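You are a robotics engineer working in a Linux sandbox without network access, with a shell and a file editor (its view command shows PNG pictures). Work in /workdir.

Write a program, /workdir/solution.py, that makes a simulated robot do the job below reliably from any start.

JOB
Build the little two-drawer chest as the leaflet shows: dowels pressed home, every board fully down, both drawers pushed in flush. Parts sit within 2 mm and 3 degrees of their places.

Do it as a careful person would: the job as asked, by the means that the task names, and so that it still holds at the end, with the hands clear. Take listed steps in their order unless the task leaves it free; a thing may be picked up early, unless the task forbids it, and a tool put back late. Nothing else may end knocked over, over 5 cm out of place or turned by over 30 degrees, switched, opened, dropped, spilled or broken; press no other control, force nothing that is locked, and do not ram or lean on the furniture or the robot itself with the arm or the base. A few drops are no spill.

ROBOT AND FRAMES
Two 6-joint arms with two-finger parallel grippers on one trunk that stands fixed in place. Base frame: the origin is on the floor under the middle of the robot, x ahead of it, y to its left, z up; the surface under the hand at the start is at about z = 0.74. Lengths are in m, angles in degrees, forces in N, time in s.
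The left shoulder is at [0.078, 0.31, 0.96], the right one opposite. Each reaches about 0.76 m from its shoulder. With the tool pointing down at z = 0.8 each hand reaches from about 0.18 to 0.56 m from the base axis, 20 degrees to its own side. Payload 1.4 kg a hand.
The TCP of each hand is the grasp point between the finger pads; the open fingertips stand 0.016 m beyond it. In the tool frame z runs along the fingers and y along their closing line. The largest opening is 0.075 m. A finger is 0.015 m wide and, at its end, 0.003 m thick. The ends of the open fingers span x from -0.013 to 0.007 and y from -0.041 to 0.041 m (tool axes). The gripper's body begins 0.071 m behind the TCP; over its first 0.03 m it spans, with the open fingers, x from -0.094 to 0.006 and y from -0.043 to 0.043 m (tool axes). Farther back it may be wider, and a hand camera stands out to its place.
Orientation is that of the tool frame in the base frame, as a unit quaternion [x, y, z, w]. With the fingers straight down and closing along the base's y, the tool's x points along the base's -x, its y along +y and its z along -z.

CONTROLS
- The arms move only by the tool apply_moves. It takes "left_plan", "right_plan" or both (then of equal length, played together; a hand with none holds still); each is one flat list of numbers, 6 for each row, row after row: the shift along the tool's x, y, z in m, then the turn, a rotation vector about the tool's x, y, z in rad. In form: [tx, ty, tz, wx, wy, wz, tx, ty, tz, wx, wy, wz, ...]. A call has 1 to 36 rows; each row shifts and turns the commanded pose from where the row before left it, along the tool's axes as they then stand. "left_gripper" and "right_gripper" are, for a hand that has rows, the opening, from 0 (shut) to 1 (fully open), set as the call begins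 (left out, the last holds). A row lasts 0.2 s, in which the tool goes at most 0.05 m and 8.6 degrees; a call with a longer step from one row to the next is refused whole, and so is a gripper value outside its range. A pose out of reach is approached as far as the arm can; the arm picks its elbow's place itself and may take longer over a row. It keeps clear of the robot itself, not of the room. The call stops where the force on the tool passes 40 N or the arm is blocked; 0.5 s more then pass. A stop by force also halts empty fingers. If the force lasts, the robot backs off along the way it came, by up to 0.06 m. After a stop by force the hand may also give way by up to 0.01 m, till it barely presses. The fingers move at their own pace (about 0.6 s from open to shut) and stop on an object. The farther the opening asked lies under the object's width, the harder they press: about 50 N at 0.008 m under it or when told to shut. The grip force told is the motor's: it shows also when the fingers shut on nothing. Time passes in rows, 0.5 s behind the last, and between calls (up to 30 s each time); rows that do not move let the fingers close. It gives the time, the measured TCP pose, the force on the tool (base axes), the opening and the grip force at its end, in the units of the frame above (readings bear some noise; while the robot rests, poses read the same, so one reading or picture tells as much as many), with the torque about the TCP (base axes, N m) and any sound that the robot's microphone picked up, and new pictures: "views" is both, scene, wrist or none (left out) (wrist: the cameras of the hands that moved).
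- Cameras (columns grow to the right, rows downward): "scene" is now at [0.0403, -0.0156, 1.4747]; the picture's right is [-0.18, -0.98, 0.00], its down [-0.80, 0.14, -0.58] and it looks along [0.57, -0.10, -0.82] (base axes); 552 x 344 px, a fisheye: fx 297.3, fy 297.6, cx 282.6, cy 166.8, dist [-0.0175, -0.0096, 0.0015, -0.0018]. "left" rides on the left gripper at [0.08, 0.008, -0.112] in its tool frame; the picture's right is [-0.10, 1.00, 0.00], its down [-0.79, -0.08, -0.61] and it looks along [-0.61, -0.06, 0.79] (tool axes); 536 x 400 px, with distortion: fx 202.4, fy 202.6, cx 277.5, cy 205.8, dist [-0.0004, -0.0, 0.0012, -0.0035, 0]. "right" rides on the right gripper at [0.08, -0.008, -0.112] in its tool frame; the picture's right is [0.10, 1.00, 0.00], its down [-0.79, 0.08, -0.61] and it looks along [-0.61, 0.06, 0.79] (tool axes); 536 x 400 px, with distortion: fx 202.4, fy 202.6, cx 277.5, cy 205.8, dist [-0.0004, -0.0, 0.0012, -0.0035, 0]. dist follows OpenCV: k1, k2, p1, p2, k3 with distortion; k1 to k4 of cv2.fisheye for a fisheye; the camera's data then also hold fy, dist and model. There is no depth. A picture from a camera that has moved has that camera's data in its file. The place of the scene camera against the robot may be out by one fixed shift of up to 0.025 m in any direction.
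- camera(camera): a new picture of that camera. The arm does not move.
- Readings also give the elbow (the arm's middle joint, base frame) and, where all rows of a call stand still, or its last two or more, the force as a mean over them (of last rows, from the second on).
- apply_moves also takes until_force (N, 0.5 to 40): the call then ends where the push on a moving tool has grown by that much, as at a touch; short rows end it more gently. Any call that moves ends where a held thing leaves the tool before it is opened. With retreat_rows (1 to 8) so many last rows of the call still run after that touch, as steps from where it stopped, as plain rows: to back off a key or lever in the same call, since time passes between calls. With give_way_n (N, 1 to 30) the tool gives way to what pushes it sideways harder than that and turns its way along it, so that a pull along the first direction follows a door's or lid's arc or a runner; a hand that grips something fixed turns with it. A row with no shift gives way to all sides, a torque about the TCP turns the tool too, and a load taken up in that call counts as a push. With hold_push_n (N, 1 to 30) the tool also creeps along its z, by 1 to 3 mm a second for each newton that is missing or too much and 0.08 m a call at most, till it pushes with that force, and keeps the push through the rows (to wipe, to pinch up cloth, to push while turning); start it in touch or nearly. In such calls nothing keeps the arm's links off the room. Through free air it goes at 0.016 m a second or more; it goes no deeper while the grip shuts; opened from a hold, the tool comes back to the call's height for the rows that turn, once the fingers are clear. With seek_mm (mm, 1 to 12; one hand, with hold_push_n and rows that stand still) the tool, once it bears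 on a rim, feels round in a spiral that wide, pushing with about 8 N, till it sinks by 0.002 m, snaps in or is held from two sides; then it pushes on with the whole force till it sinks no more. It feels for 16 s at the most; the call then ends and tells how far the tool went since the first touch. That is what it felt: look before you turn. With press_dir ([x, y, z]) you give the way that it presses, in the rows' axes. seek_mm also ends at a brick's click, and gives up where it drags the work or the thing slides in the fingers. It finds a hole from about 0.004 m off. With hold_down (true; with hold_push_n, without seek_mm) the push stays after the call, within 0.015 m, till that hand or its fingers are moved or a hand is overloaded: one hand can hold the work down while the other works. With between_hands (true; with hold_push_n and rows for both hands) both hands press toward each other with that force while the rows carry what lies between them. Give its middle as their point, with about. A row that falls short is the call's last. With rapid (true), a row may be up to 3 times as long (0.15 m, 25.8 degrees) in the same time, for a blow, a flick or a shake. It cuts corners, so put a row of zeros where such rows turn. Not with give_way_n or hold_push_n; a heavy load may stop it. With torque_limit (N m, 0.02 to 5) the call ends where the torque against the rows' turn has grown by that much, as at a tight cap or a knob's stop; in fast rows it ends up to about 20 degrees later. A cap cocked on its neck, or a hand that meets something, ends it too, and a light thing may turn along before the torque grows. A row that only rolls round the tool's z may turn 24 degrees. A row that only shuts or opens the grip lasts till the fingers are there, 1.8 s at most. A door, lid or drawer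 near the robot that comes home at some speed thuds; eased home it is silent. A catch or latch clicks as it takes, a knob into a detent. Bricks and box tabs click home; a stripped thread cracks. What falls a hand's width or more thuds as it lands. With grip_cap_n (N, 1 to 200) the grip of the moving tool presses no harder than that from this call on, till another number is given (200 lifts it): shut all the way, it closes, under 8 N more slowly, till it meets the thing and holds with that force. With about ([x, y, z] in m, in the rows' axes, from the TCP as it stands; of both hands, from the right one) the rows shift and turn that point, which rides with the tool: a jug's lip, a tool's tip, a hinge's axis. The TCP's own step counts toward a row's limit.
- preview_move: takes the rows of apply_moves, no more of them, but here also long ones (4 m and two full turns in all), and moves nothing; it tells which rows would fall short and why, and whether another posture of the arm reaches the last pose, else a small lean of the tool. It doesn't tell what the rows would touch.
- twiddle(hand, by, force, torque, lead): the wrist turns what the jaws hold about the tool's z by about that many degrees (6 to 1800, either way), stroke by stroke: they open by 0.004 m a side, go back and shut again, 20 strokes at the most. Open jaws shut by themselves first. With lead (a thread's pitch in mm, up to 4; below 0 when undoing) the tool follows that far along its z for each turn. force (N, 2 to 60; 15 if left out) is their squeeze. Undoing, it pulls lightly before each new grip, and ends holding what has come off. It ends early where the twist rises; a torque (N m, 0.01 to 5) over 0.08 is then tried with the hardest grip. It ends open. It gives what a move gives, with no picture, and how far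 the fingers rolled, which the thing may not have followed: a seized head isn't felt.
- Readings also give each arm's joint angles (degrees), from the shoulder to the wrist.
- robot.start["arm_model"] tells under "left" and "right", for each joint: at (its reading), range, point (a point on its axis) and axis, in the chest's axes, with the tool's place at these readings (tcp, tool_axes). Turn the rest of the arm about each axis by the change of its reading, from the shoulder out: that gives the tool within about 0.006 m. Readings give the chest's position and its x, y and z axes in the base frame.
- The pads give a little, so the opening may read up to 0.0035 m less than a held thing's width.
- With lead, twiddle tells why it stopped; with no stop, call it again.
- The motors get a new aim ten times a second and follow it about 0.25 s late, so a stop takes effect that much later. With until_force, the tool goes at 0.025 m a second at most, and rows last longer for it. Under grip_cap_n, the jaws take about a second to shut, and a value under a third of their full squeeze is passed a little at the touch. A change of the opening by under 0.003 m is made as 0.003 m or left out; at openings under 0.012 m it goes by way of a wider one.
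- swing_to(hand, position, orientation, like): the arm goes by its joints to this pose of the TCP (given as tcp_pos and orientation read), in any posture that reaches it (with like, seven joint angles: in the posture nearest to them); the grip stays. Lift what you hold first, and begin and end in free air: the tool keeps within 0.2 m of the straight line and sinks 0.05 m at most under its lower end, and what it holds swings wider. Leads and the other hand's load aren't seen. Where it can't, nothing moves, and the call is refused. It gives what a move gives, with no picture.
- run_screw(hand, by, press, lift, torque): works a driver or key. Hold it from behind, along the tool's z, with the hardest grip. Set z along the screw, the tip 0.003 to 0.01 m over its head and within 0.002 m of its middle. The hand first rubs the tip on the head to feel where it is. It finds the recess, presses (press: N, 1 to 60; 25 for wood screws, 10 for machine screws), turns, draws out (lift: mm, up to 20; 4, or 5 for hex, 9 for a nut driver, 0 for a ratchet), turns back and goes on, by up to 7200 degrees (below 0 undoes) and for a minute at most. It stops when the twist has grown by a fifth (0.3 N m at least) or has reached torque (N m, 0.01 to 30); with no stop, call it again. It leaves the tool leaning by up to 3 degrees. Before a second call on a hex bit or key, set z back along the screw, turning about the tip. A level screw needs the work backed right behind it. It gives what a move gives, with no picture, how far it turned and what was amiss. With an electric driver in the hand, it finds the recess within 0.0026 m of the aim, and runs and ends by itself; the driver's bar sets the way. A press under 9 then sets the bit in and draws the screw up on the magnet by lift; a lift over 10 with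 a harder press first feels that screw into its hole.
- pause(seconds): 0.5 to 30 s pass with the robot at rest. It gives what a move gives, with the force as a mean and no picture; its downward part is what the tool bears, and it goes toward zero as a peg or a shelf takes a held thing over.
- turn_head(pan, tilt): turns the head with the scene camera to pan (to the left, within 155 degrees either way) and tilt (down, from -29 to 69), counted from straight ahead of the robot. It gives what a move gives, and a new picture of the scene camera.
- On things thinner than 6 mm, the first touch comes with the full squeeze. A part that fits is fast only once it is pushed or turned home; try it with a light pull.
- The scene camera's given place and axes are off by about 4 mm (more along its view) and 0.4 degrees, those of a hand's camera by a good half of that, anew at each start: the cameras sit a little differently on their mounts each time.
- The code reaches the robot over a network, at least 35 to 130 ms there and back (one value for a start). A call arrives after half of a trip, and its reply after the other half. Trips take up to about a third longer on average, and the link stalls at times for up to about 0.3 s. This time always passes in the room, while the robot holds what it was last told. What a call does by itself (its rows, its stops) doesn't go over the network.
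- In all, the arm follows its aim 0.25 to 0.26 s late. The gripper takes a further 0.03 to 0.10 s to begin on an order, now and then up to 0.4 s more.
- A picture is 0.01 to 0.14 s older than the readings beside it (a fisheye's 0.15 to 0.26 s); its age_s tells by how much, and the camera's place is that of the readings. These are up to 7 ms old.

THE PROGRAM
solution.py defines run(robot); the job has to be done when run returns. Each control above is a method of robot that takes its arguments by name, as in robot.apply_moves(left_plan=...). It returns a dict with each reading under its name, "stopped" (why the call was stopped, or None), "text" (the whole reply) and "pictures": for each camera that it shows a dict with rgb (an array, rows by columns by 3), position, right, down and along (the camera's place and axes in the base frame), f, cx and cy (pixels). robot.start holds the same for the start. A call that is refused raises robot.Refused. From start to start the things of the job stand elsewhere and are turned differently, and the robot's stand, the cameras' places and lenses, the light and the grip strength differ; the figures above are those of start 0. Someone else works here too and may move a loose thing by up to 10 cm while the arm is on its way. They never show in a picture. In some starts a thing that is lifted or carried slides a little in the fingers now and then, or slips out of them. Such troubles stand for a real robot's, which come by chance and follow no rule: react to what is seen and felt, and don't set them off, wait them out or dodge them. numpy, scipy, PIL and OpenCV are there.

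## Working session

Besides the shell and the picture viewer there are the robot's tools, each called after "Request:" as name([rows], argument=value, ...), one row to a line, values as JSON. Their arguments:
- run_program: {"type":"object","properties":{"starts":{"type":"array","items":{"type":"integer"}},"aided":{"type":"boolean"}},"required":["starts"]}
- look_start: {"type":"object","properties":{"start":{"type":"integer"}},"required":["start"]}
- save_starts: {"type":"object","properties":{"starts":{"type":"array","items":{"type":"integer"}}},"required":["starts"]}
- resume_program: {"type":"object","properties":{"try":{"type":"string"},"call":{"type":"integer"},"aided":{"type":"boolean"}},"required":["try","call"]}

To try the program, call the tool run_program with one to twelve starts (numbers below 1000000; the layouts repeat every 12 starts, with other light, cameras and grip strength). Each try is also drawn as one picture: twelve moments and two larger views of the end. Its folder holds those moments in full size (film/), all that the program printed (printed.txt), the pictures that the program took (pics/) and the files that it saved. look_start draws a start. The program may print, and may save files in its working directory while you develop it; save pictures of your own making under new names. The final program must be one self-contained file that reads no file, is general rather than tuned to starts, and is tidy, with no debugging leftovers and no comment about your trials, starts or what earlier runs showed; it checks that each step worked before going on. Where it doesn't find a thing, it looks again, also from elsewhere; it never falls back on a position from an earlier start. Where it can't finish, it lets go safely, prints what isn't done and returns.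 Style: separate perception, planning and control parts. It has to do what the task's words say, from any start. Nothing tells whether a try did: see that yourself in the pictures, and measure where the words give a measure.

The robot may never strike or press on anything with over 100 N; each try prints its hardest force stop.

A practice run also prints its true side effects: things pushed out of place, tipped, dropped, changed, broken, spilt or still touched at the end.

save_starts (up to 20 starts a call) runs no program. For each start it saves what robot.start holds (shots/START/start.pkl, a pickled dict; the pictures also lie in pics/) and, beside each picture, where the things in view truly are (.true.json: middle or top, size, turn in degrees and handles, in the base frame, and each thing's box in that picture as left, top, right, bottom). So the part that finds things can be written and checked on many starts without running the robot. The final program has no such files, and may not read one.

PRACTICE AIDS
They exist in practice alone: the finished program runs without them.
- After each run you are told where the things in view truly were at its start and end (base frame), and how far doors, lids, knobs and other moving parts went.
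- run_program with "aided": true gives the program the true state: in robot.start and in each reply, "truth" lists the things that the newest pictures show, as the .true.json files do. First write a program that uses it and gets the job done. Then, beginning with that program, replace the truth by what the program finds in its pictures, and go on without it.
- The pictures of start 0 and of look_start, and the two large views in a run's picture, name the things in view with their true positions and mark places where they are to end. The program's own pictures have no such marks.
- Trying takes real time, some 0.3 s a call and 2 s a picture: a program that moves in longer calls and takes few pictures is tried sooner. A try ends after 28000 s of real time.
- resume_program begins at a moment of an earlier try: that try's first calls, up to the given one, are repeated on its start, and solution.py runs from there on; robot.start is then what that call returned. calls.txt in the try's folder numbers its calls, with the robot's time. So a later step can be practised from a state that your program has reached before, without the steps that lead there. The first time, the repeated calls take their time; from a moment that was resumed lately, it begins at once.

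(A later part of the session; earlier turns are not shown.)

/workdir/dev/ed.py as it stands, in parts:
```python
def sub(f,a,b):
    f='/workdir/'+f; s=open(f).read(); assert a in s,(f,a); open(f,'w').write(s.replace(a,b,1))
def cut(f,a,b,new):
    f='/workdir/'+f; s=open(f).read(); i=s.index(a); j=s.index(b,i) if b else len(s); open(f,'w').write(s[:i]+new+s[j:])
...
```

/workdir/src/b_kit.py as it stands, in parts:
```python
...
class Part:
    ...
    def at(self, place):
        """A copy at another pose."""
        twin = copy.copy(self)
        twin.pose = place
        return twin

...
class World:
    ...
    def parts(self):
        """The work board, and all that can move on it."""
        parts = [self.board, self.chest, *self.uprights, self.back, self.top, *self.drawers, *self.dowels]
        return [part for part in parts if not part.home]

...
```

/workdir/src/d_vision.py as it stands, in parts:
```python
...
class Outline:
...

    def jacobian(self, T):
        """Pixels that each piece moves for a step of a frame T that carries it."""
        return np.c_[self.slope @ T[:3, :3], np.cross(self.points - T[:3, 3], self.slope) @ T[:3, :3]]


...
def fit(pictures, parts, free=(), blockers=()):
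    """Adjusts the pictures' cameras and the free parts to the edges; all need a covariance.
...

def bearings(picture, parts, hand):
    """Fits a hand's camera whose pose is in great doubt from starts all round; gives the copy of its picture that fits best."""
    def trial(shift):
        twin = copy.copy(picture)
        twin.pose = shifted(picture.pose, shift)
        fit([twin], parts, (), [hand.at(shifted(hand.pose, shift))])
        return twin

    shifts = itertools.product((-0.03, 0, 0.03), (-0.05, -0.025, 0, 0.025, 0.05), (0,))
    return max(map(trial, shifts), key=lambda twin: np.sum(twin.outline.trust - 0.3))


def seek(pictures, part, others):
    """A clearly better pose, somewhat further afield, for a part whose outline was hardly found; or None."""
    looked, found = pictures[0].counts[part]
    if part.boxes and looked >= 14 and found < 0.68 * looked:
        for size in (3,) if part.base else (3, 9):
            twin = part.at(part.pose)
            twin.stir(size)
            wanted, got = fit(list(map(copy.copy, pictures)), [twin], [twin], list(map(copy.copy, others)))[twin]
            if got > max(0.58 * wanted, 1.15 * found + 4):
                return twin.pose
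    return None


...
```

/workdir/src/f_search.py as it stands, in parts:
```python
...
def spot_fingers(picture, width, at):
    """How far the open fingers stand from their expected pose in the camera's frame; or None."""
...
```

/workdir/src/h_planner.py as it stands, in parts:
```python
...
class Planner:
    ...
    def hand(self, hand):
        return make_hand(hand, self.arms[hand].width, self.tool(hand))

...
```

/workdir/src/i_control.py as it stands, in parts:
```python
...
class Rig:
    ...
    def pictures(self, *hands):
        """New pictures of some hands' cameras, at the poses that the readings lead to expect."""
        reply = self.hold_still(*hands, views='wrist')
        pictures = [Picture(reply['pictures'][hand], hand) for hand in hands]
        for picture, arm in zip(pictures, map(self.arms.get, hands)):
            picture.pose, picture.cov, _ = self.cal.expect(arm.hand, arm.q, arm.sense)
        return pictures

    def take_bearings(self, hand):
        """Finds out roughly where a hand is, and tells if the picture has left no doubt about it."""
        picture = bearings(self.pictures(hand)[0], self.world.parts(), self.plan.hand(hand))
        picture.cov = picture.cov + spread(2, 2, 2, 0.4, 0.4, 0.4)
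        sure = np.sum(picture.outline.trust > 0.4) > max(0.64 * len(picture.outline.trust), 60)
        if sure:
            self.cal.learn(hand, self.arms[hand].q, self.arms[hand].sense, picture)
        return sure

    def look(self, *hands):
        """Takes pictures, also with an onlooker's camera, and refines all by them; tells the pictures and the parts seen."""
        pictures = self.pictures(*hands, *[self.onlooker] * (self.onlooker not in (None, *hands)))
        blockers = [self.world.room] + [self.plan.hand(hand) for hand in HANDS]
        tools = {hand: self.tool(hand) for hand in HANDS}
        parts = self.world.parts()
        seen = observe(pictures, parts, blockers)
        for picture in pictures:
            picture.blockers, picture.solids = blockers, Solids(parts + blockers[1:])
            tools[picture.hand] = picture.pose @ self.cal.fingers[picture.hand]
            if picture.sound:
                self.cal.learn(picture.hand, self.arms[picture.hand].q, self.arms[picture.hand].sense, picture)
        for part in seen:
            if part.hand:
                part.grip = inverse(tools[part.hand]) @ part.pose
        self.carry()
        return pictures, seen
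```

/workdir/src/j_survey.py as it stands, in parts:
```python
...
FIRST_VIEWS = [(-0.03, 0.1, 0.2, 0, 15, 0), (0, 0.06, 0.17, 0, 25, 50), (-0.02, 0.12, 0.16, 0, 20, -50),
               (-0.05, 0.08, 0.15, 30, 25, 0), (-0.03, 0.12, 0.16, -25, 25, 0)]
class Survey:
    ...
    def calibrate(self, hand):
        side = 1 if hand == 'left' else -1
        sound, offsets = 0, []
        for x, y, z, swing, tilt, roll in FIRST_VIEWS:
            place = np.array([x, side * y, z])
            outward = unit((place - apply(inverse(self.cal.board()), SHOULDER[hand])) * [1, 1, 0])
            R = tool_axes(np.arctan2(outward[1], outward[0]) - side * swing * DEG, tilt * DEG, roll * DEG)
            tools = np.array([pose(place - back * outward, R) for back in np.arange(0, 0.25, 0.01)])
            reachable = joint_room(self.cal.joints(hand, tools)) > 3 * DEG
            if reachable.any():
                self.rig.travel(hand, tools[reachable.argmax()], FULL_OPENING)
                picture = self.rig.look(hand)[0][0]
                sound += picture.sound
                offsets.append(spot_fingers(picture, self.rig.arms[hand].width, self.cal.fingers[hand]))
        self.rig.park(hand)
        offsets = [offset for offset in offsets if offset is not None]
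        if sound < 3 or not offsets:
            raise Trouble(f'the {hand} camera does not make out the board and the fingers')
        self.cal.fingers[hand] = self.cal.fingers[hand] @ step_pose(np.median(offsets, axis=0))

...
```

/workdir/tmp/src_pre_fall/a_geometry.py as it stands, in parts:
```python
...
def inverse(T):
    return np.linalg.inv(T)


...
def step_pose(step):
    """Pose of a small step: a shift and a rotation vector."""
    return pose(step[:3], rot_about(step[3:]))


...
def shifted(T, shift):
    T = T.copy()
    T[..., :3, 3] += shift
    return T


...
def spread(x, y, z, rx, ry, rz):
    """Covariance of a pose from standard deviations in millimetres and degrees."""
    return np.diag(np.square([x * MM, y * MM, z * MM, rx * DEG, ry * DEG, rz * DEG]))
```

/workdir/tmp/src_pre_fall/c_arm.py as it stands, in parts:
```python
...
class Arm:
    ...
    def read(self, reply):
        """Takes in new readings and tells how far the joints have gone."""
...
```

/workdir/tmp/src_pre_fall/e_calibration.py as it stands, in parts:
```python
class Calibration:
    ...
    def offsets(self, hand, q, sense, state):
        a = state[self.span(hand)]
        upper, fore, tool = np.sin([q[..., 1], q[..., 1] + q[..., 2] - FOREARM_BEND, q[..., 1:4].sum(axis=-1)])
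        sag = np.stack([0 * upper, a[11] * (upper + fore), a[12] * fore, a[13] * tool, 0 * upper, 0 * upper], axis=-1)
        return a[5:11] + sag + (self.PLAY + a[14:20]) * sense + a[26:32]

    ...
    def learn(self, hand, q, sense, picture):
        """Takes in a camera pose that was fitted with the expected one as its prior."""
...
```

```bash
cd /workdir; cat > /tmp/e.py <<'EOF'
exec(open('dev/ed.py').read())
cut(D,'def bearings(','def seek(','''def bearings(picture, parts, hand):
    """Fits a hand's camera whose pose is in great doubt from starts all round; gives the copy of its picture that fits best."""
    def trial(start):
        twin = copy.copy(picture)
        twin.pose = start
        fit([twin], parts, (), [hand.at(start @ inverse(picture.pose) @ hand.pose)])
        return twin

    def best(twins):
        return max(twins, key=lambda twin: np.sum(twin.outline.trust - 0.3))

    shifts = itertools.product((-0.03, 0, 0.03), (-0.05, -0.025, 0, 0.025, 0.05), (0,))
    fitted = best(trial(shifted(picture.pose, shift)) for shift in shifts)
    for step in np.random.default_rng(0).multivariate_normal(np.zeros(6), 2 * picture.cov, 60):
        if fitted.outline.share_found() < 0.75:
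            fitted = best([fitted, trial(picture.pose @ step_pose(step))])
    return fitted


''')
sub(D,'''    def jacobian(self, T):
        """Pixels''','''    def share_found(self):
        return np.sum(self.trust > 0.4) / max(len(self.trust), 100)

    def jacobian(self, T):
        """Pixels''')
cut(I,'    def take_bearings(','    def look(self','''    def take_bearings(self, hand, share):
        """Finds out roughly where a hand is, and tells if so great a share of the outlines has borne that out."""
        picture = bearings(self.pictures(hand)[0], self.world.parts(), self.plan.hand(hand))
        picture.cov = picture.cov + spread(2, 2, 2, 0.4, 0.4, 0.4)
        sure = picture.outline.share_found() > share
        if sure:
            self.cal.learn(hand, self.arms[hand].q, self.arms[hand].sense, picture)
        return sure

''')
sub(J,'''        sound, offsets = 0, []
        for x, y, z, swing, tilt, roll in FIRST_VIEWS:
''','''        located, sound, offsets = False, 0, []
        for number, (x, y, z, swing, tilt, roll) in enumerate(FIRST_VIEWS * 2):
            if sound >= 3 and number >= len(FIRST_VIEWS):
                break
''')
sub(J,'''                picture = self.rig.look(hand)[0][0]
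                sound += picture.sound
                offsets.append(spot_fingers(picture, self.rig.arms[hand].width, self.cal.fingers[hand]))
''','''                located = located or self.rig.take_bearings(hand, 0.72 - 0.03 * number)
                if located:
                    picture = self.rig.look(hand)[0][0]
                    sound += picture.sound
                    offsets.append(spot_fingers(picture, self.rig.arms[hand].width, self.cal.fingers[hand]))
''')
EOF
python3 /tmp/e.py; cat src/z_job.py src/zz_run.py; cat dev/mk.sh; dev/mk.sh dev/y3.py; (python3 /tmp/c1.py 0 > /tmp/o0.txt &  python3 /tmp/c1.py 1 > /tmp/o1.txt; wait); cat /tmp/o0.txt /tmp/o1.txt
```

```text
# ======================================================================================
# The job as a whole
# ======================================================================================

# Where the work board's middle is wanted, ahead of the robot; after the longest pull it still lies safely on the table.
DOWEL_DISTANCE, CARCASS_DISTANCE, LONGEST_PULL = 0.405, 0.35, 0.18


class Job:
    def __init__(self, robot):
        self.world = World()
        self.rig = Rig(robot, self.world)
        self.survey = Survey(self.rig)
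        self.bench = Bench(self.survey)
        self.dowelling, self.carcass, self.drawers = Dowelling(self.bench), Carcass(self.bench), Drawers(self.bench)
        self.origin = None

    def persist(self, step, done, setbacks=6, rounds=12):
        """Repeats a step until it is done, and sets things straight after each trouble."""
        in_a_row = 0
        for _ in range(rounds):
            if done():
                return
            try:
                if in_a_row == 2 and not any(map(self.world.load, HANDS)):
                    self.survey.check_board()
                if self.world.lost():
                    self.survey.relocate()
                for part in self.world.parts():
                    if part.hand and part.errand is not None:
                        self.bench.deliver(part)
                step()
                in_a_row = 0
            except MISHAPS as trouble:
                setbacks, in_a_row = setbacks - 1, in_a_row + 1
                if setbacks < 0:
                    raise
                print('Trying again:', str(trouble).split(';')[0])
                self.recover()
        if not done():
            raise Trouble('the step makes no headway')

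    def recover(self):
        """Frees the hands, the empty ones first, and finds out what has become of their loads."""
        if self.rig.onlooker:
            with contextlib.suppress(*MISHAPS):
                self.rig.park(self.rig.onlooker)
        for hand in sorted(HANDS, key=lambda hand: bool(self.world.load(hand))):
            arm, load = self.rig.arms[hand], self.world.load(hand)
            if load and arm.width < 0.001:
                self.write_off(load)
            with contextlib.suppress(*MISHAPS):
                self.rig.relax(hand)
                if not self.world.load(hand) and arm.gripping:
                    self.rig.set_fingers(hand, arm.width + 0.01)
                bulky = self.world.load(hand) not in (None, *self.world.dowels)
                if not bulky and self.rig.plan.space(hand).clearance(self.rig.tool(hand), arm.width) < 0.01:
                    self.rig.glide(hand, self.rig.plan.withdrawal(hand))

    def write_off(self, load):
        """Notes that a part has fallen from the fingers."""
        load.hand = load.errand = None
        if load in self.world.dowels:
            self.world.dowels.remove(load)
        else:
            load.rest(self.rig.plan.landing_level(load))
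            load.lost = True

    def next_stop(self, goal, least):
        """The pose nearest to a goal to which holds that score enough can slide the work board; None if that is hardly a move."""
        here = self.rig.cal.board()
        distance = np.linalg.norm((goal - here)[:2, 3])
        for length in np.arange(distance, 0.014, -0.006):
            place = blend(here, goal, length / distance)
            if all(self.rig.plan.handle(hand, inverse(here) @ place).score > least for hand in HANDS):
                return place
        return None

    def slide_board(self, goal, near):
        """Slides the work board toward a goal, with poor holds if the good ones do not bring it near, and tells if it is near."""
        for least in (-4, -12):
            self.persist(lambda: self.bench.slide_board(self.next_stop(goal, least)),
                         lambda: self.next_stop(goal, least) is None, 3, 6)
            if np.linalg.norm((goal - self.rig.cal.board())[:2, 3]) < near:
                return True
        return False

    def draw_board_near(self, distance, near=0.07):
        """Pulls the work board toward the robot as far as that can be done; the work is tried wherever it ends."""
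        self.origin = self.rig.cal.board() if self.origin is None else self.origin
        try:
            self.slide_board(shifted(self.origin, [-np.clip(self.origin[0, 3] - distance, 0, LONGEST_PULL), 0, 0]), near)
        except MISHAPS:
            self.recover()

    def set_dowels(self):
        self.draw_board_near(DOWEL_DISTANCE)
        self.persist(self.dowelling.advance, lambda: not self.dowelling.empty, 24, 100)

    def stand_uprights(self):
        self.draw_board_near(CARCASS_DISTANCE)
        for upright in self.world.uprights:
            self.persist(lambda: self.carcass.stand(upright), lambda: upright.home, 8, 24)

    def fit_back(self):
        self.draw_board_near(CARCASS_DISTANCE, 0.033)
        self.persist(self.carcass.fit_back, lambda: self.world.back.home)

    def put_top_on(self):
        self.persist(self.carcass.cap, lambda: self.world.top.home)

    def slide_drawers_in(self):
        self.persist(self.drawers.advance, lambda: not self.drawers.empty, 8, 30)
        for drawer in self.drawers.sunken:
            # The knobs are within reach only when the board is further off.
            self.put_board_back()
            self.persist(lambda: self.drawers.close(drawer), lambda: drawer.home, 8, 20)

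    def put_board_back(self):
        if self.origin is not None and not self.slide_board(self.origin, 0.025):
            raise Trouble('the hands find no hold on the work board')

    def leave_safely(self):
        """Gives up on the lost parts, and puts down whatever the hands still hold."""
        for part in self.world.lost():
            part.lost = part.edges = False
        for hand in HANDS:
            with contextlib.suppress(*MISHAPS):
                load = self.world.load(hand)
                if load in self.world.dowels:
                    self.dowelling.lay_out(load)
                elif load:
                    self.bench.set_down(load, load.taken_from)


def run(robot):
    job = Job(robot)
    steps = [('finding the parts', job.survey.begin), ('the dowels', job.set_dowels),
             ('the partition and the sides', job.stand_uprights), ('the back', job.fit_back),
             ('the top', job.put_top_on), ('the drawers', job.slide_drawers_in)]
    for index, (_, step) in enumerate(steps):
        try:
            step()
        except MISHAPS as trouble:
            print(f'Stopped: {trouble}.  Not done:', ', '.join(name for name, _ in steps[index:]))
            job.leave_safely()
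            break
    try:
        job.put_board_back()
    except MISHAPS as trouble:
        print(f'Stopped: {trouble}.  Not done: putting the work board back')
    with contextlib.suppress(*MISHAPS):
        job.rig.park(*HANDS)
#!/bin/bash
# usage: mk.sh files... : dev build of solution.py
cd /workdir; cat src/[a-z]_*.py dev/dbg.py dev/probe.py dev/hooks.py "$@" > solution.py; python3 -m py_compile solution.py
138 l one 0.93 best 0.93 n 334 off [-6, 16, -2] 2.3 | r one 0.88 best 0.88 n 338 off [-3, 3, 1] 7.7 | 18
140 l one 0.94 best 0.94 n 325 off [5, 8, 1] 2.8 | r one 0.89 best 0.89 n 336 off [4, 16, -6] 2.3 | 33
142 l one 0.93 best 0.93 n 268 off [22, -2, 2] 7.2 | r one 0.86 best 0.86 n 320 off [16, -14, 1] 3.2 | 17
144 l one 0.94 best 0.94 n 353 off [3, 30, 0] 4.2 | r one 0.89 best 0.9 n 351 off [3, 7, 3] 5.3 | 12
146 l one 0.93 best 0.93 n 355 off [19, -2, -1] 4.2 | r one 0.86 best 0.85 n 237 off [5, 2, -1] 2.1 | 11
148 l one 0.91 best 0.91 n 336 off [3, 3, 1] 1.5 | r one 0.93 best 0.93 n 241 off [4, 7, -2] 1.4 | 15
162 l one 0.93 best 0.94 n 310 off [-5, -9, -2] 2.4 | r one 0.88 best 0.89 n 333 off [2, -23, -3] 7.4 | 11
164 l one 0.9 best 0.9 n 326 off [5, 10, 0] 2.6 | r one 0.84 best 0.84 n 324 off [1, 28, -2] 2.4 | 18
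166 l one 0.93 best 0.93 n 299 off [23, 10, 1] 6.7 | r one 0.84 best 0.84 n 332 off [18, -3, -3] 3.9 | 15
168 l one 0.93 best 0.93 n 364 off [0, 19, 1] 4.1 | r one 0.91 best 0.91 n 334 off [-6, 1, 5] 5.6 | 24
170 l one 0.93 best 0.93 n 362 off [-3, -9, -2] 4.4 | r one 0.88 best 0.88 n 238 off [-12, 0, -5] 2.2 | 15
172 l one 0.89 best 0.89 n 338 off [1, 7, 2] 1.8 | r one 0.85 best 0.87 n 234 off [0, 8, 1] 1.2 | 13
186 l one 0.93 best 0.93 n 346 off [25, 0, 0] 2.6 | r one 0.91 best 0.91 n 342 off [29, -13, 0] 7.1 | 14
188 l one 0.95 best 0.95 n 327 off [-13, 4, 1] 2.8 | r one 0.92 best 0.92 n 341 off [-14, 17, -4] 2.6 | 13
190 l one 0.93 best 0.93 n 305 off [21, 2, 5] 7.1 | r one 0.82 best 0.82 n 316 off [17, -19, 0] 3.5 | 17
192 l one 0.97 best 0.97 n 347 off [-4, 6, -1] 4.0 | r one 0.5 best 0.91 n 353 off [-5, -14, 0] 4.9 | 19
194 l one 0.92 best 0.92 n 365 off [14, -6, 1] 4.2 | r one 0.86 best 0.86 n 229 off [11, 5, -7] 2.2 | 14
196 l one 0.95 best 0.95 n 326 off [-5, -4, 6] 1.9 | r one 0.78 best 0.79 n 223 off [-1, -8, 2] 1.4 | 15
198 l one 0.91 best 0.91 n 339 off [7, 11, -3] 2.8 | r one 0.86 best 0.86 n 343 off [10, -4, 3] 7.4 | 15
200 l one 0.93 best 0.93 n 338 off [-16, 4, -1] 2.8 | r one 0.85 best 0.84 n 337 off [-22, 17, 0] 2.8 | 9
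202 l one 0.54 best 0.97 n 319 off [-1, 25, 2] 7.3 | r one 0.86 best 0.86 n 290 off [-11, 8, 1] 3.6 | 16
206 l one 0.95 best 0.96 n 359 off [7, -15, 2] 4.3 | r one 0.87 best 0.86 n 233 off [3, -6, -3] 2.1 | 16
208 l one 0.91 best 0.92 n 328 off [-2, 13, 3] 1.7 | r one 0.88 best 0.87 n 240 off [-1, 13, -2] 1.4 | 22
139 l one 0.95 best 0.95 n 359 off [14, 13, -1] 3.1 | r one 0.8 best 0.82 n 245 off [12, 8, -1] 3.0 | 16
141 l one 0.96 best 0.96 n 350 off [-10, 6, 3] 1.2 | r one 0.92 best 0.92 n 268 off [-6, 4, 3] 3.4 | 20
143 l one 0.95 best 0.95 n 328 off [8, 13, 4] 4.5 | r one 0.92 best 0.92 n 335 off [3, 6, 2] 0.8 | 20
145 l one 0.91 best 0.92 n 336 off [11, 6, -6] 4.5 | r one 0.88 best 0.88 n 295 off [18, 5, 1] 3.1 | 12
147 l one 0.97 best 0.97 n 359 off [0, -3, 8] 3.4 | BAD0.6 r one 0.9 best 0.91 n 351 off [-4, 10, 1] 5.8 | 27
149 l one 0.94 best 0.94 n 384 off [5, -6, 1] 1.9 | r one 0.83 best 0.83 n 243 off [7, -15, -2] 2.6 | 18
163 l one 0.96 best 0.96 n 363 off [15, 10, -1] 3.7 | r one 0.88 best 0.88 n 237 off [7, 7, 1] 4.0 | 17
165 l one 0.97 best 0.96 n 355 off [3, 4, 3] 1.2 | r one 0.88 best 0.87 n 270 off [9, 5, 0] 3.4 | 18
167 l one 0.9 best 0.9 n 313 off [-4, 12, 6] 4.4 | r one 0.9 best 0.9 n 332 off [-5, 5, -3] 1.2 | 18
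169 l one 0.95 best 0.95 n 335 off [5, 6, -2] 4.3 | r one 0.87 best 0.87 n 293 off [13, 8, 1] 3.2 | 14
171 l one 0.94 best 0.94 n 376 off [-8, -2, 3] 3.3 | r one 0.9 best 0.9 n 345 off [-18, 9, 0] 5.9 | 17
173 l one 0.94 best 0.94 n 385 off [0, 0, -1] 2.0 | r one 0.85 best 0.85 n 239 off [6, -8, -2] 2.4 | 14
187 l one 0.97 best 0.97 n 364 off [12, -3, 5] 3.5 | r one 0.86 best 0.87 n 243 off [6, -9, 1] 3.2 | 21
189 l one 0.96 best 0.95 n 361 off [4, 8, -3] 1.2 | r one 0.87 best 0.88 n 270 off [6, 11, -4] 3.0 | 22
191 l one 0.92 best 0.93 n 315 off [-3, 10, 3] 4.5 | r one 0.88 best 0.89 n 336 off [-11, 2, 3] 1.2 | 13
193 l one 0.96 best 0.96 n 328 off [-12, -15, -2] 4.0 | r one 0.88 best 0.88 n 304 off [-6, -15, 2] 3.1 | 12
195 l one 0.97 best 0.96 n 353 off [16, 12, 3] 3.1 | r one 0.89 best 0.89 n 351 off [4, 23, 2] 6.1 | 20
197 l one 0.96 best 0.96 n 371 off [7, 14, 0] 2.0 | r one 0.86 best 0.87 n 239 off [15, 5, 0] 2.7 | 25
199 l one 0.95 best 0.96 n 363 off [10, 6, 1] 3.1 | r one 0.89 best 0.89 n 238 off [7, -2, 2] 3.3 | 16
201 l one 0.95 best 0.96 n 346 off [0, -11, 0] 1.2 | r one 0.85 best 0.87 n 280 off [9, -7, 1] 3.1 | 12
203 l one 0.93 best 0.93 n 329 off [13, 9, 4] 4.6 | r one 0.91 best 0.9 n 336 off [14, 5, 1] 1.1 | 23
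205 l one 0.96 best 0.95 n 345 off [-8, 5, -5] 4.3 | r one 0.9 best 0.9 n 282 off [-2, 6, 1] 2.9 | 10
207 l one 0.91 best 0.91 n 351 off [14, -6, 1] 3.5 | r one 0.88 best 0.87 n 346 off [0, 4, 2] 6.5 | 11
209 l one 0.93 best 0.94 n 369 off [17, 11, 2] 2.1 | r one 0.86 best 0.86 n 238 off [23, 4, -1] 2.8 | 7
```

```bash
cd /workdir; cat src/l_dowels.py; cat dev/lg.sh; grep -n "join dowel\|not fully" runs/047_199/log.txt | head -40
```

```text
# ======================================================================================
# The job: the dowels
# ======================================================================================

DEEP, SHALLOW = 0.0155, 0.0105
DOWEL_SINKS = 0.011
DOWEL_IN_HAND = spread(1.5, 0.3, 1.5, 1.5, 5, 1.5)


class Dowelling:
    """Picks up the dowels, stands them up by passing them from hand to hand, and presses them into the plinth."""

    def __init__(self, bench):
        self.bench, self.survey, self.rig, self.world, self.plan = bench, bench.survey, bench.rig, bench.world, bench.plan
        self.empty = list(HOLES)
        self.misses, self.tries = [], 0

    def mouth(self, hole):
        return apply(self.world.chest.pose, np.array([*hole, PLINTH_TOP]) * MM)

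    def ease_at(self, hand, hole):
        """How easily a hand presses a dowel into a hole, and how far it leans for that."""
        options = [(standing_grips(self.mouth(hole) + [0, 0, 0.022], DEEP, [lean]), lean) for lean in (12, 18, 24)]
        return max((self.plan.ease(hand, grips.tools).max() - (lean - 12) / 5, lean * DEG) for grips, lean in options)

    def holes_of(self, hand):
        """The empty holes that a hand serves about as well as the other one; those it serves far better come first."""
        lead = {hole: max(self.ease_at(hand, hole)[0], -20) - max(self.ease_at(other(hand), hole)[0], -20) for hole in self.empty}
        return sorted((hole for hole in self.empty if lead[hole] > -1), key=lambda hole: -lead[hole])

    def advance(self):
        """Does the next thing toward one more dowel in the plinth."""
        dowel = next((dowel for dowel in self.world.dowels if dowel.hand), None)
        if dowel is None:
            return self.take_next()
        self.tries += 1
        if self.tries > 2:
            return self.lay_out(dowel)
        holes, overlap = self.holes_of(dowel.hand), self.overlap(dowel)
        upright = dowel.grip[2, 2] > 0.8 and 0.0115 < overlap < 0.019
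        for hole in holes if upright else ():
            choice = self.way_to_insert(dowel, hole)
            if choice.score > -7:
                return self.insert(dowel, hole, choice)
        if abs(dowel.grip[1, 2]) > 0.5 or dowel.grip[2, 2] < -0.7 or overlap > 0.016 or not self.hand_over(dowel):
            self.lay_out(dowel)
        return None

    @staticmethod
    def overlap(dowel):
        """How much of a held dowel's length is not clear of the fingers, counted from its held end."""
        along = np.arange(-0.015, 0.0151, 0.0005)
        points = apply(dowel.grip, along[:, None] * UP) * [1, 0, 1]
        between = Solids([make_hand('', 0, np.eye(4))]).distance(points) < 0.0002
        return along[between].max(initial=-0.015) + 0.015

    def way_to_take(self, hand, dowel, squeeze, ignore=()):
        if stands(dowel):
            grips = standing_grips(dowel.pose[:3, 3], *((DEEP, (12, 20, 28)) if self.holes_of(hand) else (SHALLOW, (36, 28))))
        elif squeeze:
            return self.plan.squeeze(hand, dowel, ignore)
        else:
            grips = free_end_grips(dowel.pose)
        grips.merits -= 2 * self.plan.hides(hand, grips.tools, dowel, ignore)
        return self.plan.choose(hand, grips, [np.eye(4)], [dowel, *ignore])

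    def choose_dowel(self, ignore=()):
        """The worth of the loose dowel that is best taken next, the dowel, the way to take it, and if that is a mere squeeze."""
        serves = {hand: bool(self.holes_of(hand)) for hand in HANDS}
        best = (-np.inf, None, Choice(), False)
        for squeeze in (False, True):
            for dowel, hand in itertools.product(self.world.loose_dowels(), HANDS):
                if squeeze and (best[0] > -3.5 or stands(dowel)):
                    continue
                choice = self.way_to_take(hand, dowel, squeeze, ignore)
                direct = serves[hand] if stands(dowel) else serves[other(hand)]
                detour = 2.5 if squeeze else 0 if direct else 1.5
                worth = choice.score - detour + 2 * stands(dowel) - 2 * self.missed(dowel)
                best = max(best, (worth, dowel, choice, squeeze), key=lambda option: option[0])
        return best

    def missed(self, dowel):
        return sum(np.linalg.norm(dowel.pose[:3, 3] - miss) < 0.007 for miss in self.misses)

    def take_next(self):
        """Takes the handiest loose dowel; if none is handy, looks for more or nudges one."""
        if not self.world.loose_dowels():
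            self.survey.find_dowels(len(self.empty))
        worth, dowel, choice, squeeze = self.choose_dowel()
        if worth < -6 and len(self.world.loose_dowels()) < len(self.empty):
            self.survey.find_dowels(len(self.empty), views=5)
            worth, dowel, choice, squeeze = self.choose_dowel()
        if worth < -6 and self.clear_way(worth):
            return None
        if worth < -6:
            pushes = [(self.plan.nudge(hand, loose), loose)
                      for loose in self.world.loose_dowels() for hand in HANDS if not stands(loose)]
            push, loose = max(pushes, key=lambda pair: pair[0].score - 2 * self.missed(pair[1]), default=(Choice(), None))
            if push and push.score - 2 * self.missed(loose) > worth - 1:
                return self.nudge(loose, push)
        if not choice:
            self.world.dowels = []
            raise Trouble('no loose dowel can be taken')
        return self.pick(dowel, choice, squeeze)

    def clear_way(self, worth):
        """Moves a drawer or the top aside if that makes a dowel much easier to take, and tells if there was such a move."""
        for part in [*self.world.drawers, self.world.top]:
            if any(Solids([part]).distance(dowel.pose[None, :3, 3], 0.1)[0] < 0.07 for dowel in self.world.loose_dowels()):
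                better, dowel, free, squeeze = self.choose_dowel([part])
                spare = better - max(worth + 2, -7)
                for place, choice in self.plan.asides(part, dowel.pose[:3, 3]) if spare > 0 else ():
                    here, part.pose = part.pose, place
                    loss, part.pose = free.score - self.way_to_take(free.hand, dowel, squeeze).score, here
                    if loss < min(spare, 1) + 0.5:
                        if self.survey.still_there(dowel):
                            self.bench.take(part, choice, place)
                            self.bench.deliver(part)
                        return True
        return False

    def approach(self, dowel, choice, replan):
        """Brings a hand over a dowel and looks; tells the choice as it stands then, or None if the dowel is gone."""
        planned, leeway = dowel.pose, self.plan.leeway(choice, [dowel])
        self.misses.append(planned[:3, 3])
        if self.plan.hides(choice.hand, choice.tool, dowel) and not self.survey.still_there(dowel):
            return None
        self.rig.go(choice.hand, raised(choice.tool, 0.04), choice.opening)
        dowel.stir(0 if stands(dowel) else 0.6)
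        changed = self.survey.look_round(choice.hand, planned) or self.plan.leeway(choice, [dowel]) < min(leeway - 0.0015, 0.003)
        if dowel not in self.world.dowels or self.world.lost():
            return None
        if changed or np.linalg.norm(step_between(planned, dowel.pose)[:5] * [1, 1, 1, 0.015, 0.015]) > 0.002:
            least, choice = min(choice.score - 2, -3.5), replan()
            if choice.score < least:
                return None
            self.rig.go(choice.hand, raised(choice.tool, 0.04), choice.opening)
        return choice

    def nudge(self, dowel, push):
        push = self.approach(dowel, push, lambda: self.plan.nudge(push.hand, dowel))
        if push:
            self.bench.line_up(push.hand, lambda: push.tool, 0.012, within=0.0012)
            self.rig.glide(push.hand, raised(push.tool, -0.0015), 0.004)
            self.rig.glide(push.hand, raised(push.end, -0.0015), 0.003)
            self.world.dowels.remove(dowel)
            self.rig.rise(push.hand, 0.035)
            self.survey.find_dowels(len(self.world.loose_dowels()) + 1, (dowel.pose + push.end - push.tool)[:3, 3], 4)

    def pick(self, dowel, choice, squeeze):
        hand = choice.hand
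        choice = self.approach(dowel, choice, lambda: self.way_to_take(hand, dowel, squeeze))
        if not choice:
            return
        planned = dowel.pose

        def aim():
            return shifted(choice.tool, (dowel.pose - planned)[:3, 3] * [1, 1, stands(dowel)])

        self.bench.line_up(hand, aim, 0.019 if stands(dowel) else 0.011)
        self.rig.glide(hand, raised(aim(), 0 if stands(dowel) else -0.0015), 0.005)
        self.world.dowels.remove(dowel)
        self.clamp(hand, dowel)
        self.world.dowels.append(dowel)
        hole = next((hole for hole in self.empty if np.linalg.norm(self.mouth(hole)[:2] - planned[:2, 3]) < 0.004), None)
        if hole and stands(dowel):
            self.drive(dowel, hole)
        else:
            self.rig.rise(hand, 0.04)
            self.check_hold(dowel)

    def clamp(self, hand, dowel):
        width, tool = self.bench.grip(hand, 0.008, 0.03), self.rig.tool(hand)
        if width < 0.0053:
            raise Trouble(f'the {hand} fingers hold something thinner than a dowel')
        grip = inverse(tool) @ dowel.pose
        if abs(grip[1, 2]) > 0.5:
            grip[:3, 2] = np.cross([0, 1, 0], tool[2, :3])
        dowel.hand, dowel.grip, self.tries = hand, clamped(grip, width > 0.02), 0
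        dowel.pose = tool @ dowel.grip

    def check_hold(self, dowel):
        return self.bench.check_hold(dowel, DOWEL_IN_HAND)

    def lay_out(self, dowel):
        """Lays a held dowel down where there is room to take it by one end."""
        hand = dowel.hand
        for _ in range(3):
            tool, place = self.plan.laying(dowel, hand if self.holes_of(other(hand)) else other(hand))
            self.rig.go(hand, raised(tool, 0.03))
            if not self.survey.look_round(hand, place):
                break
        self.rig.settle(hand, raised(tool, 0.008), within=0.002)
        self.rig.glide(hand, raised(tool, -0.001), 0.004)
        self.rig.release(hand, self.rig.arms[hand].width + 0.01)
        dowel.pose = pose([*dowel.pose[:2, 3], place[2, 3]], place[:3, :3])
        dowel.doubt(spread(3, 3, 0.4, 1, 1, 8))
        self.rig.rise(hand, 0.035)
        self.rig.look(hand)

    def hand_over(self, dowel):
        giver, taker = dowel.hand, other(dowel.hand)
        holes = self.holes_of(taker)
        leans, overlap = ([self.ease_at(taker, holes[0])[1]], DEEP) if holes else ([50 * DEG, 75 * DEG], SHALLOW)
        meeting = self.plan.meeting(dowel, leans, overlap)
        if meeting is None:
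            return False
        giving, taking, lean = meeting
        self.rig.go(giver, giving)
        self.check_hold(dowel)
        self.rig.travel(taker, shifted(taking, 0.05 * dowel.pose[:3, 2]), 0.02)
        wanted = axial_grip(lean, min(overlap, 0.028 - self.overlap(dowel)))

        def aim():
            options = spun(dowel.pose @ FLIP, 360) @ inverse(wanted)
            return options[np.argmax(np.sum(options[:, :3, :3] * taking[:3, :3], axis=(1, 2)))]

        for gap in (0.032, overlap + 0.004, overlap + 0.004):
            self.rig.look(*HANDS)
            self.rig.settle(taker, shifted(aim(), gap * dowel.pose[:3, 2]), way=dowel.pose[:3, 2])
        self.rig.glide(taker, aim(), 0.005)
        self.rig.settle(taker, aim(), within=0.0012, tries=2, way=np.zeros(3))
        self.rig.look(*HANDS)
        self.clamp(taker, dowel)
        dowel.doubt(DOWEL_IN_HAND / 2, self.rig.tool(taker))
        self.rig.set_fingers(giver, 0.02)
        self.rig.glide(giver, shifted(self.rig.tool(giver), 0.04 * unit(0.5 * dowel.pose[:3, 2] - self.rig.tool(giver)[:3, 2])))
        self.rig.look(*HANDS)
        self.rig.park(giver)
        return True

    def way_to_insert(self, dowel, hole):
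        grips = Grips(0.01, [(tool, 0) for tool in spun(pose(self.mouth(hole) + DOWEL_END) @ FLIP, 48) @ inverse(dowel.grip)])
        grips.merits = -np.abs(self.plan.cal.joints(dowel.hand, grips.tools)[:, 4]) * 6
        return self.plan.choose(dowel.hand, grips, [np.eye(4)])

    def insert(self, dowel, hole, choice):
        """Lowers a held dowel into a hole, anew if it lands on the rim, and drives it home."""
        hand = dowel.hand

        def aim():
            return plumb(choice.tool, dowel.grip, self.mouth(hole))

        self.rig.go(hand, raised(choice.tool, 0.025))
        self.survey.watch(dowel, [choice.tool @ dowel.grip])
        for _ in range(3):
            self.check_hold(dowel)
            foot = apply(dowel.grip, DOWEL_END)
            self.bench.line_up(hand, aim, 0.004, foot, tries=6)
            self.rig.glide(hand, raised(aim(), -0.0075), 0.002, point=foot)
            self.rig.look(hand)
            off = apply(dowel.pose, DOWEL_END) - self.mouth(hole)
            if off[2] < -0.0018 and np.linalg.norm(off[:2]) < 0.003:
                return self.drive(dowel, hole)
            self.rig.relax(hand)
            self.rig.rise(hand, 0.008)
            self.world.chest.stir(1)
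        raise Trouble('the dowel has not found its hole')

    def bear_down(self, dowel, start, force):
        """Adds some force to the push on a held dowel, along the line straight down from a pose of the hand."""
        sunk = (start - self.rig.tool(dowel.hand))[2, 3]
        self.rig.glide(dowel.hand, raised(start, -sunk - 0.002), 0.001, force=-force * UP, point=apply(dowel.grip, DOWEL_END))

    def drive(self, dowel, hole):
        """Presses a dowel that is in its hole until it snaps, and then home; lets go, and measures how far it stands out."""
        hand, chest = dowel.hand, self.world.chest
        home = pose(np.array([*hole, PLINTH_TOP]) * MM + DOWEL_END - DOWEL_SINKS * UP)
        start, snaps = self.rig.tool(hand), self.rig.snaps
        with contextlib.suppress(Trouble):
            for force in (6, 3, 3, 3, 3, 3):
                if self.rig.snaps == snaps and self.rig.arms[hand].force[2] < 23:
                    self.bear_down(dowel, start, force)
            self.bear_down(dowel, start, 4)
        # Fingers that reach far down the dowel land on the plinth before it is home.
        snapped = self.rig.snaps > snaps and self.overlap(dowel) < 0.0175
        chest.stir(1)
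        self.rig.relax(hand)
        self.rig.release(hand, 0.02)
        dowel.pose = chest.pose @ raised(home, 0 if snapped else 0.002)
        dowel.doubt(spread(1, 1, 0.5 if snapped else 3, 0.5, 0.5, 0.5))
        self.rig.rise(hand, 0.035)
        seen = dowel in self.rig.look(hand)[1]
        if not seen and not snapped:
            self.world.dowels.remove(dowel)
            self.survey.find_dowels(len(self.world.loose_dowels()) + 1, self.mouth(hole), 3)
        elif dowel.pose[2, 3] < home[2, 3] + (0.002 if snapped else 0.001):
            self.empty.remove(hole)
            self.world.dowels.remove(dowel)
            chest.join(dowel, home)
#!/bin/bash
# usage: lg.sh RUN from to [regex] [width]
awk -v a=$2 -v b=$3 '{n=substr($1,2)+0} /^\[/ && n>=a && n<=b' /workdir/runs/$1/log.txt | grep -E "${4:-.}" | sed -E "s/np.float64//g;s/ unseen \[\]//;s/, /,/g;s/\.0([],])/\1/g;s/; the commanded pose is now the measured one//g;s/the (left|right) tool went since the first touch/went/;s/,'stopped in row [0-9]+ \((left|right) hand\)': '[^']*'//;s/it sank and bears again,or is held from two sides/SANK/;s/stopped in row/row/;s/^\[([0-9]+) [0-9]+s\]/\1/" | cut -c1-${5:-190}grep: runs/047_199/log.txt: No such file or directory
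```

```bash
cd /workdir; cat src/m_carcass.py
```

```text
# ======================================================================================
# The job: partition, sides, back and top
# ======================================================================================

# Places on the chest are given in its frame.
BACK_PLACES = [pose((0.057, 0, PLINTH_TOP * MM), rot_z(turn * DEG)) for turn in (-90, 90)]
TOP_PLACE = pose((0, 0, (PLINTH_TOP + 75) * MM))
BACK_FEET = np.array([[-0.1245, 0, 0], [0.1245, 0, 0]])
SEATED = spread(0.5, 0.5, 2, 0.6, 1, 0.25)
FAR_SIDE = {'left': -1, 'right': 1}
# Where each board can be pressed down, in its own frame.
UPRIGHT_SPOTS = [(x, 0, 0.075) for x in (-0.02, 0.008)]
BACK_SPOTS = [(x, 0, 0.073) for x in (-0.07, 0.07)]
TOP_SPOTS = [(-0.006, y, 0.015) for y in (-0.11, 0, 0.11)]


def slanted(place, hand, slide=-8.5, far=(5, 4), near=(7, 17)):
    """A pose of the back at the top of the grooves; unless told otherwise, the one from which a hand feeds it in.

    In millimetres: how far it has slid toward the end that is far from the hand, and how far
    the foot of each end is behind its groove and above the sides.
    """
    side = FAR_SIDE[hand]
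    (x, z), (twist, tip) = np.add(far, near) / 2, side * np.subtract(far, near) / 249
    return pose(place[:3, 3] + np.array([x, side * slide, 75 + z]) * MM, rot_z(-twist) @ rot_x(tip) @ place[:3, :3])


class Righting:
    """Sets a fallen upright on its foot again."""

    def __init__(self, bench):
        self.bench, self.rig, self.plan = bench, bench.rig, bench.plan

    def advance(self, part, stages):
        """Does the next thing toward the upright standing on one of some stages."""
        if part.hand:
            return self.put_down(part, stages)
        choice = self.plan.salvage(part)
        try:
            return self.pick_up(part, choice) if choice else self.shove(part)
        finally:
            part.lost = not part.hand

    def pick_up(self, part, choice):
        hand, way = choice.hand, -(part.pose @ choice.tool)[:3, 2]
        self.rig.go(hand, shifted(part.pose @ choice.tool, 0.06 * way), choice.opening)
        self.rig.look(hand)
        for gap in (0.035, 0.015):
            self.bench.line_up(hand, lambda: part.pose @ choice.tool, gap, way=way)
        self.rig.glide(hand, part.pose @ choice.tool, 0.004)
        self.rig.settle(hand, part.pose @ choice.tool, within=0.001, tries=2, way=0 * UP)
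        self.rig.look(hand)
        width = self.bench.grip(hand, 0.008, 0.015, 0.02, 0.025)
        part.hand, part.grip = hand, inverse(drawn_in(inverse(part.pose) @ self.rig.tool(hand), width))
        self.bench.lift(part)
        self.bench.check_hold(part, spread(3, 3, 3, 5, 5, 5))

    def shove(self, part):
        """Pushes on one end, but not against anything that holds it back."""
        stroke = self.plan.shove(part)
        if not stroke:
            raise Trouble(f'no hand can get at the fallen {part.name}')
        hand, way = stroke.hand, unit((stroke.end - stroke.tool)[:3, 3])
        self.rig.go(hand, raised(stroke.tool, 0.04), 0.0)
        self.bench.line_up(hand, lambda: stroke.tool, 0.015, within=0.0015)
        for tool in np.linspace(stroke.tool, stroke.end, 6):
            self.rig.glide(hand, tool, 0.005)
            if (tool - self.rig.tool(hand))[:3, 3] @ way > 0.008:
                break
        self.rig.relax(hand)
        self.rig.glide(hand, shifted(self.rig.tool(hand), 0.04 * UP - 0.01 * way))
        part.pose = shifted(part.pose, (tool - stroke.tool)[:3, 3])

    def put_down(self, part, stages):
        """Stands the held upright on a stage; if the hand cannot turn it so far, the other one takes it first."""
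        tools = [(stage @ inverse(part.grip), 0) for stage in self.plan.vacant(part, stages)]
        choice = self.plan.choose(part.hand, Grips(0.03, tools), [np.eye(4)])
        if choice.score > -2.5:
            self.bench.set_down(part, choice.tool @ part.grip)
        else:
            self.bench.pass_on(part, *self.plan.second_grip(part))


class Carcass:
    """Puts up the boards of the chest."""

    def __init__(self, bench):
        self.bench, self.survey, self.rig, self.world, self.plan = bench, bench.survey, bench.rig, bench.world, bench.plan
        self.chest, self.onward, self.righting = self.world.chest, None, Righting(bench)

    def stand(self, upright):
        """Stands the partition or a side on its two dowels."""
        place = pose(np.array([0, UPRIGHTS[upright.name][2], PLINTH_TOP]) * MM)
        stages = [self.world.top.pose @ pose((-0.01, y, 0.015), rot_z(turn * DEG))
                  for y in (-0.06, -0.03, 0, 0.03, 0.06) for turn in range(-135, 136, 15)]
        if upright.fallen:
            return self.righting.advance(upright, stages)
        if not upright.hand and not upright.base:
            self.bench.fetch(upright, UPRIGHT_GRIPS, [self.chest.pose @ raised(place, 0.012)], stages=stages)
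        if upright.hand:
            self.mount(upright, place, 0.019)
        return self.approve(upright, place, UPRIGHT_SPOTS)

    def fit_back(self):
        """Slides the back down the grooves of the sides."""
        back = self.world.back
        if not back.hand and not back.base:
            self.take_back(back)
        if back.hand and self.onward and back.hand != self.onward.hand:
            self.bench.pass_on(back, self.onward, self.plan.rendezvous(back, self.onward))
        if back.hand:
            self.thread(back, max(BACK_PLACES, key=lambda place: self.plan.ease(
                back.hand, self.back_way(place, back.hand) @ inverse(back.grip), 0.01).sum()))
        self.approve(back, max(BACK_PLACES, key=lambda place: place[:3, 0] @ back.pose[:3, 0]), BACK_SPOTS, 0.07)

    def back_way(self, place, hand):
        return self.chest.pose @ np.array([raised(slanted(place, hand), -0.012), place])

    def take_back(self, back):
        """Takes up the back with the hand that is to fit it, or with the other one, which is to pass it on."""
        direct = best_of([self.plan.choose(hand, BACK_GRIPS, [back.pose, *self.back_way(place, hand)], [back])
                          for place in BACK_PLACES for hand in HANDS])
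        first, last = self.plan.relay('left', back, BACK_GRIPS, self.back_way(BACK_PLACES[0], 'right'))
        if last and first.score / 3 + last.score - 0.5 > direct.score:
            self.onward = last
            self.bench.take(back, first)
        elif direct:
            self.onward = None
            self.bench.take(back, direct)
        else:
            raise Trouble('no hand can bring the back to its place')

    def lower(self, part, place, height, step):
        """Aims a held part at a height over its place, and tells how much higher it has stayed."""
        self.rig.glide(part.hand, self.chest.pose @ raised(place, height) @ inverse(part.grip), step)
        return part.pose[2, 3] - place[2, 3] - height

    def thread(self, back, place):
        """Feeds the held back into the grooves and lowers it; if that fails, lifts it out again."""
        hand = back.hand
        self.bench.bring(back, self.chest.pose @ raised(slanted(place, hand), 0.012))
        self.survey.watch(back, [self.chest.pose @ place])
        try:
            self.feed_in(back, place)
            for height in (0.045, 0.025, 0.008):
                if self.lower(back, place, height, 0.004) > 0.006:
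                    break
            self.rig.press(hand, 8)
        except Trouble:
            self.rig.relax(hand)
            self.bench.lift(back)
            raise
        self.leave(back, place, 0.075)

    def feed_in(self, back, place):
        """Sweeps the back's far end along its side until it slips into the groove, then the near end over the other one."""
        hand, side = back.hand, FAR_SIDE[back.hand]
        near, far = sorted(BACK_FEET, key=lambda foot: side * apply(place, foot)[1])

        def sweep(offsets, foot, force=(0, 0, 0), step=0.003):
            self.rig.glide(hand, self.chest.pose @ slanted(place, hand, *offsets) @ inverse(back.grip), step,
                           force=self.chest.pose[:3, :3] @ force, point=apply(back.grip, foot))
            return side * apply(inverse(self.chest.pose), back.pose[:3, 3])[1]

        self.bench.hover(back, self.chest, slanted(place, hand), far, within=0.001)
        sweep((-8.5, (5, -9), (7, 4)), far)
        sweep((-3, (5, -9), (7, 4)), far, (0, side * 0.7, 0))
        if not any(sweep((slide, (-2, -9), (7, 4)), far, (-1, 0, 0), 0.001) > -0.0022 for slide in (-2, -2, -2)):
            raise Trouble('the back has not found the first groove')
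        self.rig.relax(hand)
        sweep((0.5, (0, -10), (5, 4)), near)
        sweep((1, (0, -14), (5, -1.5)), near, (0, side * 0.7, 0))
        for behind in (-3, -3, 3):
            sweep((0.5, (0, -15), (behind, -2)), near, (0.4 * behind, 0, 0), 0.001)
            sweep((0, (0, -16), (0, -5)), near)
            if apply(back.pose, near)[2] < place[2, 3] + 0.0715:
                break
        self.rig.relax(hand)
        self.lower(back, place, 0.06, 0.003)
        self.chest.stir(1)
        self.bench.check_hold(back)
        if apply(back.pose, BACK_FEET)[:, 2].max() > place[2, 3] + 0.07:
            raise Trouble('the back has not found its grooves')

    def cap(self):
        """Puts the top on the six pins."""
        top = self.world.top
        if not top.hand and not top.base:
            self.bench.fetch(top, TOP_GRIPS, [self.chest.pose @ raised(TOP_PLACE, height) for height in (0.012, 0)])
        if top.hand:
            self.mount(top, TOP_PLACE, 0.0097)
        self.approve(top, TOP_PLACE, TOP_SPOTS)

    def mount(self, part, place, pegs):
        """Lowers a held board onto pegs that stand out so far, and presses it down."""
        hand = part.hand
        self.bench.bring(part, self.chest.pose @ raised(place, pegs + 0.02), self.chest.pose @ raised(place, pegs))
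        self.survey.watch(part, [self.chest.pose @ place])
        for _ in range(3):
            self.bench.hover(part, self.chest, raised(place, pegs + 0.0025))
            self.lower(part, place, pegs - 0.005, 0.002)
            self.rub(part, place, pegs - 0.0042)
            if self.lower(part, place, pegs - 0.0085, 0.002) < 0.004:
                self.rig.press(hand, 12)
                return self.leave(part, place, pegs)
            self.rig.relax(hand)
            self.rig.rise(hand, 0.008)
            self.chest.stir(0.7)
            self.bench.check_hold(part)
        raise Trouble(f'the {part.name} has not found its pegs')

    def rub(self, part, place, sunk):
        """Moves a board that rests on its pegs round a small circle until it has sunk to a height; this rights pegs that lean."""
        for turn in np.arange(0, 481, 60) * DEG:
            height = (part.pose - self.chest.pose @ place)[2, 3]
            if height < sunk:
                break
            self.lower(part, shifted(place, 0.0025 * rot_z(turn)[:, 0]), height - 0.0002, 0.002)

    def leave(self, part, place, guided):
        """Lets go of a board that is guided over so long a way to its place, and looks at it."""
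        hand = part.hand
        self.rig.relax(hand)
        self.rig.release(hand, self.rig.arms[hand].width + 0.012)
        part.base, part.pose = self.chest, self.chest.pose @ raised(place, np.clip(part.pose[2, 3] - place[2, 3], 0, guided))
        part.doubt(SEATED)
        self.rig.rise(hand, 0.04)
        self.rig.look(hand)

    def misfit(self, part, place):
        """Measures how far a mounted board is from being fully down; infinite if it is beside its place."""
        self.survey.inspect(part)
        corners = part.shell(1.0)
        off = apply(inverse(self.chest.pose) @ part.pose, corners) - apply(place, corners)
        return off[:, 2].max() if np.abs(off[:, :2]).max() < 0.004 else np.inf

    def approve(self, part, place, spots, guided=0.007):
        """Counts a mounted board as part of the chest once it is fully down, and presses on it where it is high.

        If that does not help, it is to be taken up again.
        """
        for attempt in range(6):
            misfit = self.misfit(part, place)
            if misfit < 0.0016:
                return self.chest.join(part, place)
            if attempt in (1, 2, 3) and misfit < guided:
                self.bench.push_down(max(apply(part.pose, spots), key=lambda spot: spot[2]), 25)
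                part.pose = self.chest.pose @ place
                part.doubt(SEATED)
        part.base = None
        raise Trouble(f'the {part.name} is not fully down')
```

```bash
cd /workdir; ls runs | tail -14; R=$(ls runs | grep 047 | grep 199); grep -n "join dowel\|not fully\|Trying" runs/$R/log.txt | cut -c1-200| head -40
```

```text
046_start196
046_start197
047_start198
047_start199
047_start200
047_start201
047_start202
047_start203
047_start204
047_start205
047_start206
047_start207
047_start208
047_start209
120:[176 334s] == join dowel ([-42.1, -127.9, 21.0], [0.2, -0.1, -0.0]) ([42.8, -127.8, 21.0], 18.0, 1) ([85.0, -0.1, 0.1], [0.1, -0.0, 0.0]) ([85.0, 0.5, 8.0], 0.0, 0)
168:[252 479s] == join dowel ([-41.7, -0.1, 21.0], [0.1, 0.1, 0.0]) ([43.0, 0.2, 21.0], 234.0, 179) ([84.9, 0.3, 0.3], [0.0, 0.1, 0.1]) ([85.0, 0.5, 8.0], 0.0, 0)
248:[373 697s] == join dowel ([30.2, 1.8, 21.2], [-0.2, 0.0, -0.0]) ([128.0, -2.2, 32.0], 150.0, 0) ([85.1, 0.7, 0.3], [-0.1, -0.0, -0.0]) ([85.0, -0.5, 8.0], 0.0, 0)
304:[460 870s] == join dowel ([-42.7, 127.8, 20.9], [-0.0, -0.0, -0.0]) ([42.2, 127.3, 21.0], 32.0, 1) ([85.3, -0.1, 0.2], [-0.1, 0.0, 0.0]) ([85.0, -0.5, 8.0], 0.0, 0)
379:[577 1095s] == join dowel ([29.6, 127.4, 21.4], [0.1, 0.1, 0.0]) ([115.2, 127.0, 21.0], 46.0, 1) ([85.1, 0.2, 0.2], [-0.0, 0.0, -0.1]) ([85.0, -0.5, 8.0], 0.0, 0)
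447:[679 1292s] == join dowel ([30.2, -127.9, 21.0], [0.2, -0.1, -0.0]) ([114.8, -128.0, 21.0], 49.0, 179) ([85.3, 0.1, 0.3], [-0.0, 0.1, -0.0]) ([85.0, -0.5, 8.0], 0.0, 0)
517:[748 1425s] TROUBLE the partition is not fully down
564:[794 1512s] TROUBLE the partition is not fully down
611:[843 1603s] TROUBLE the partition is not fully down
656:[886 1682s] TROUBLE the partition is not fully down
706:[933 1774s] TROUBLE the partition is not fully down
751:[975 1864s] TROUBLE the partition is not fully down
796:[1019 1964s] TROUBLE the partition is not fully down
841:[1064 2073s] TROUBLE the partition is not fully down
```

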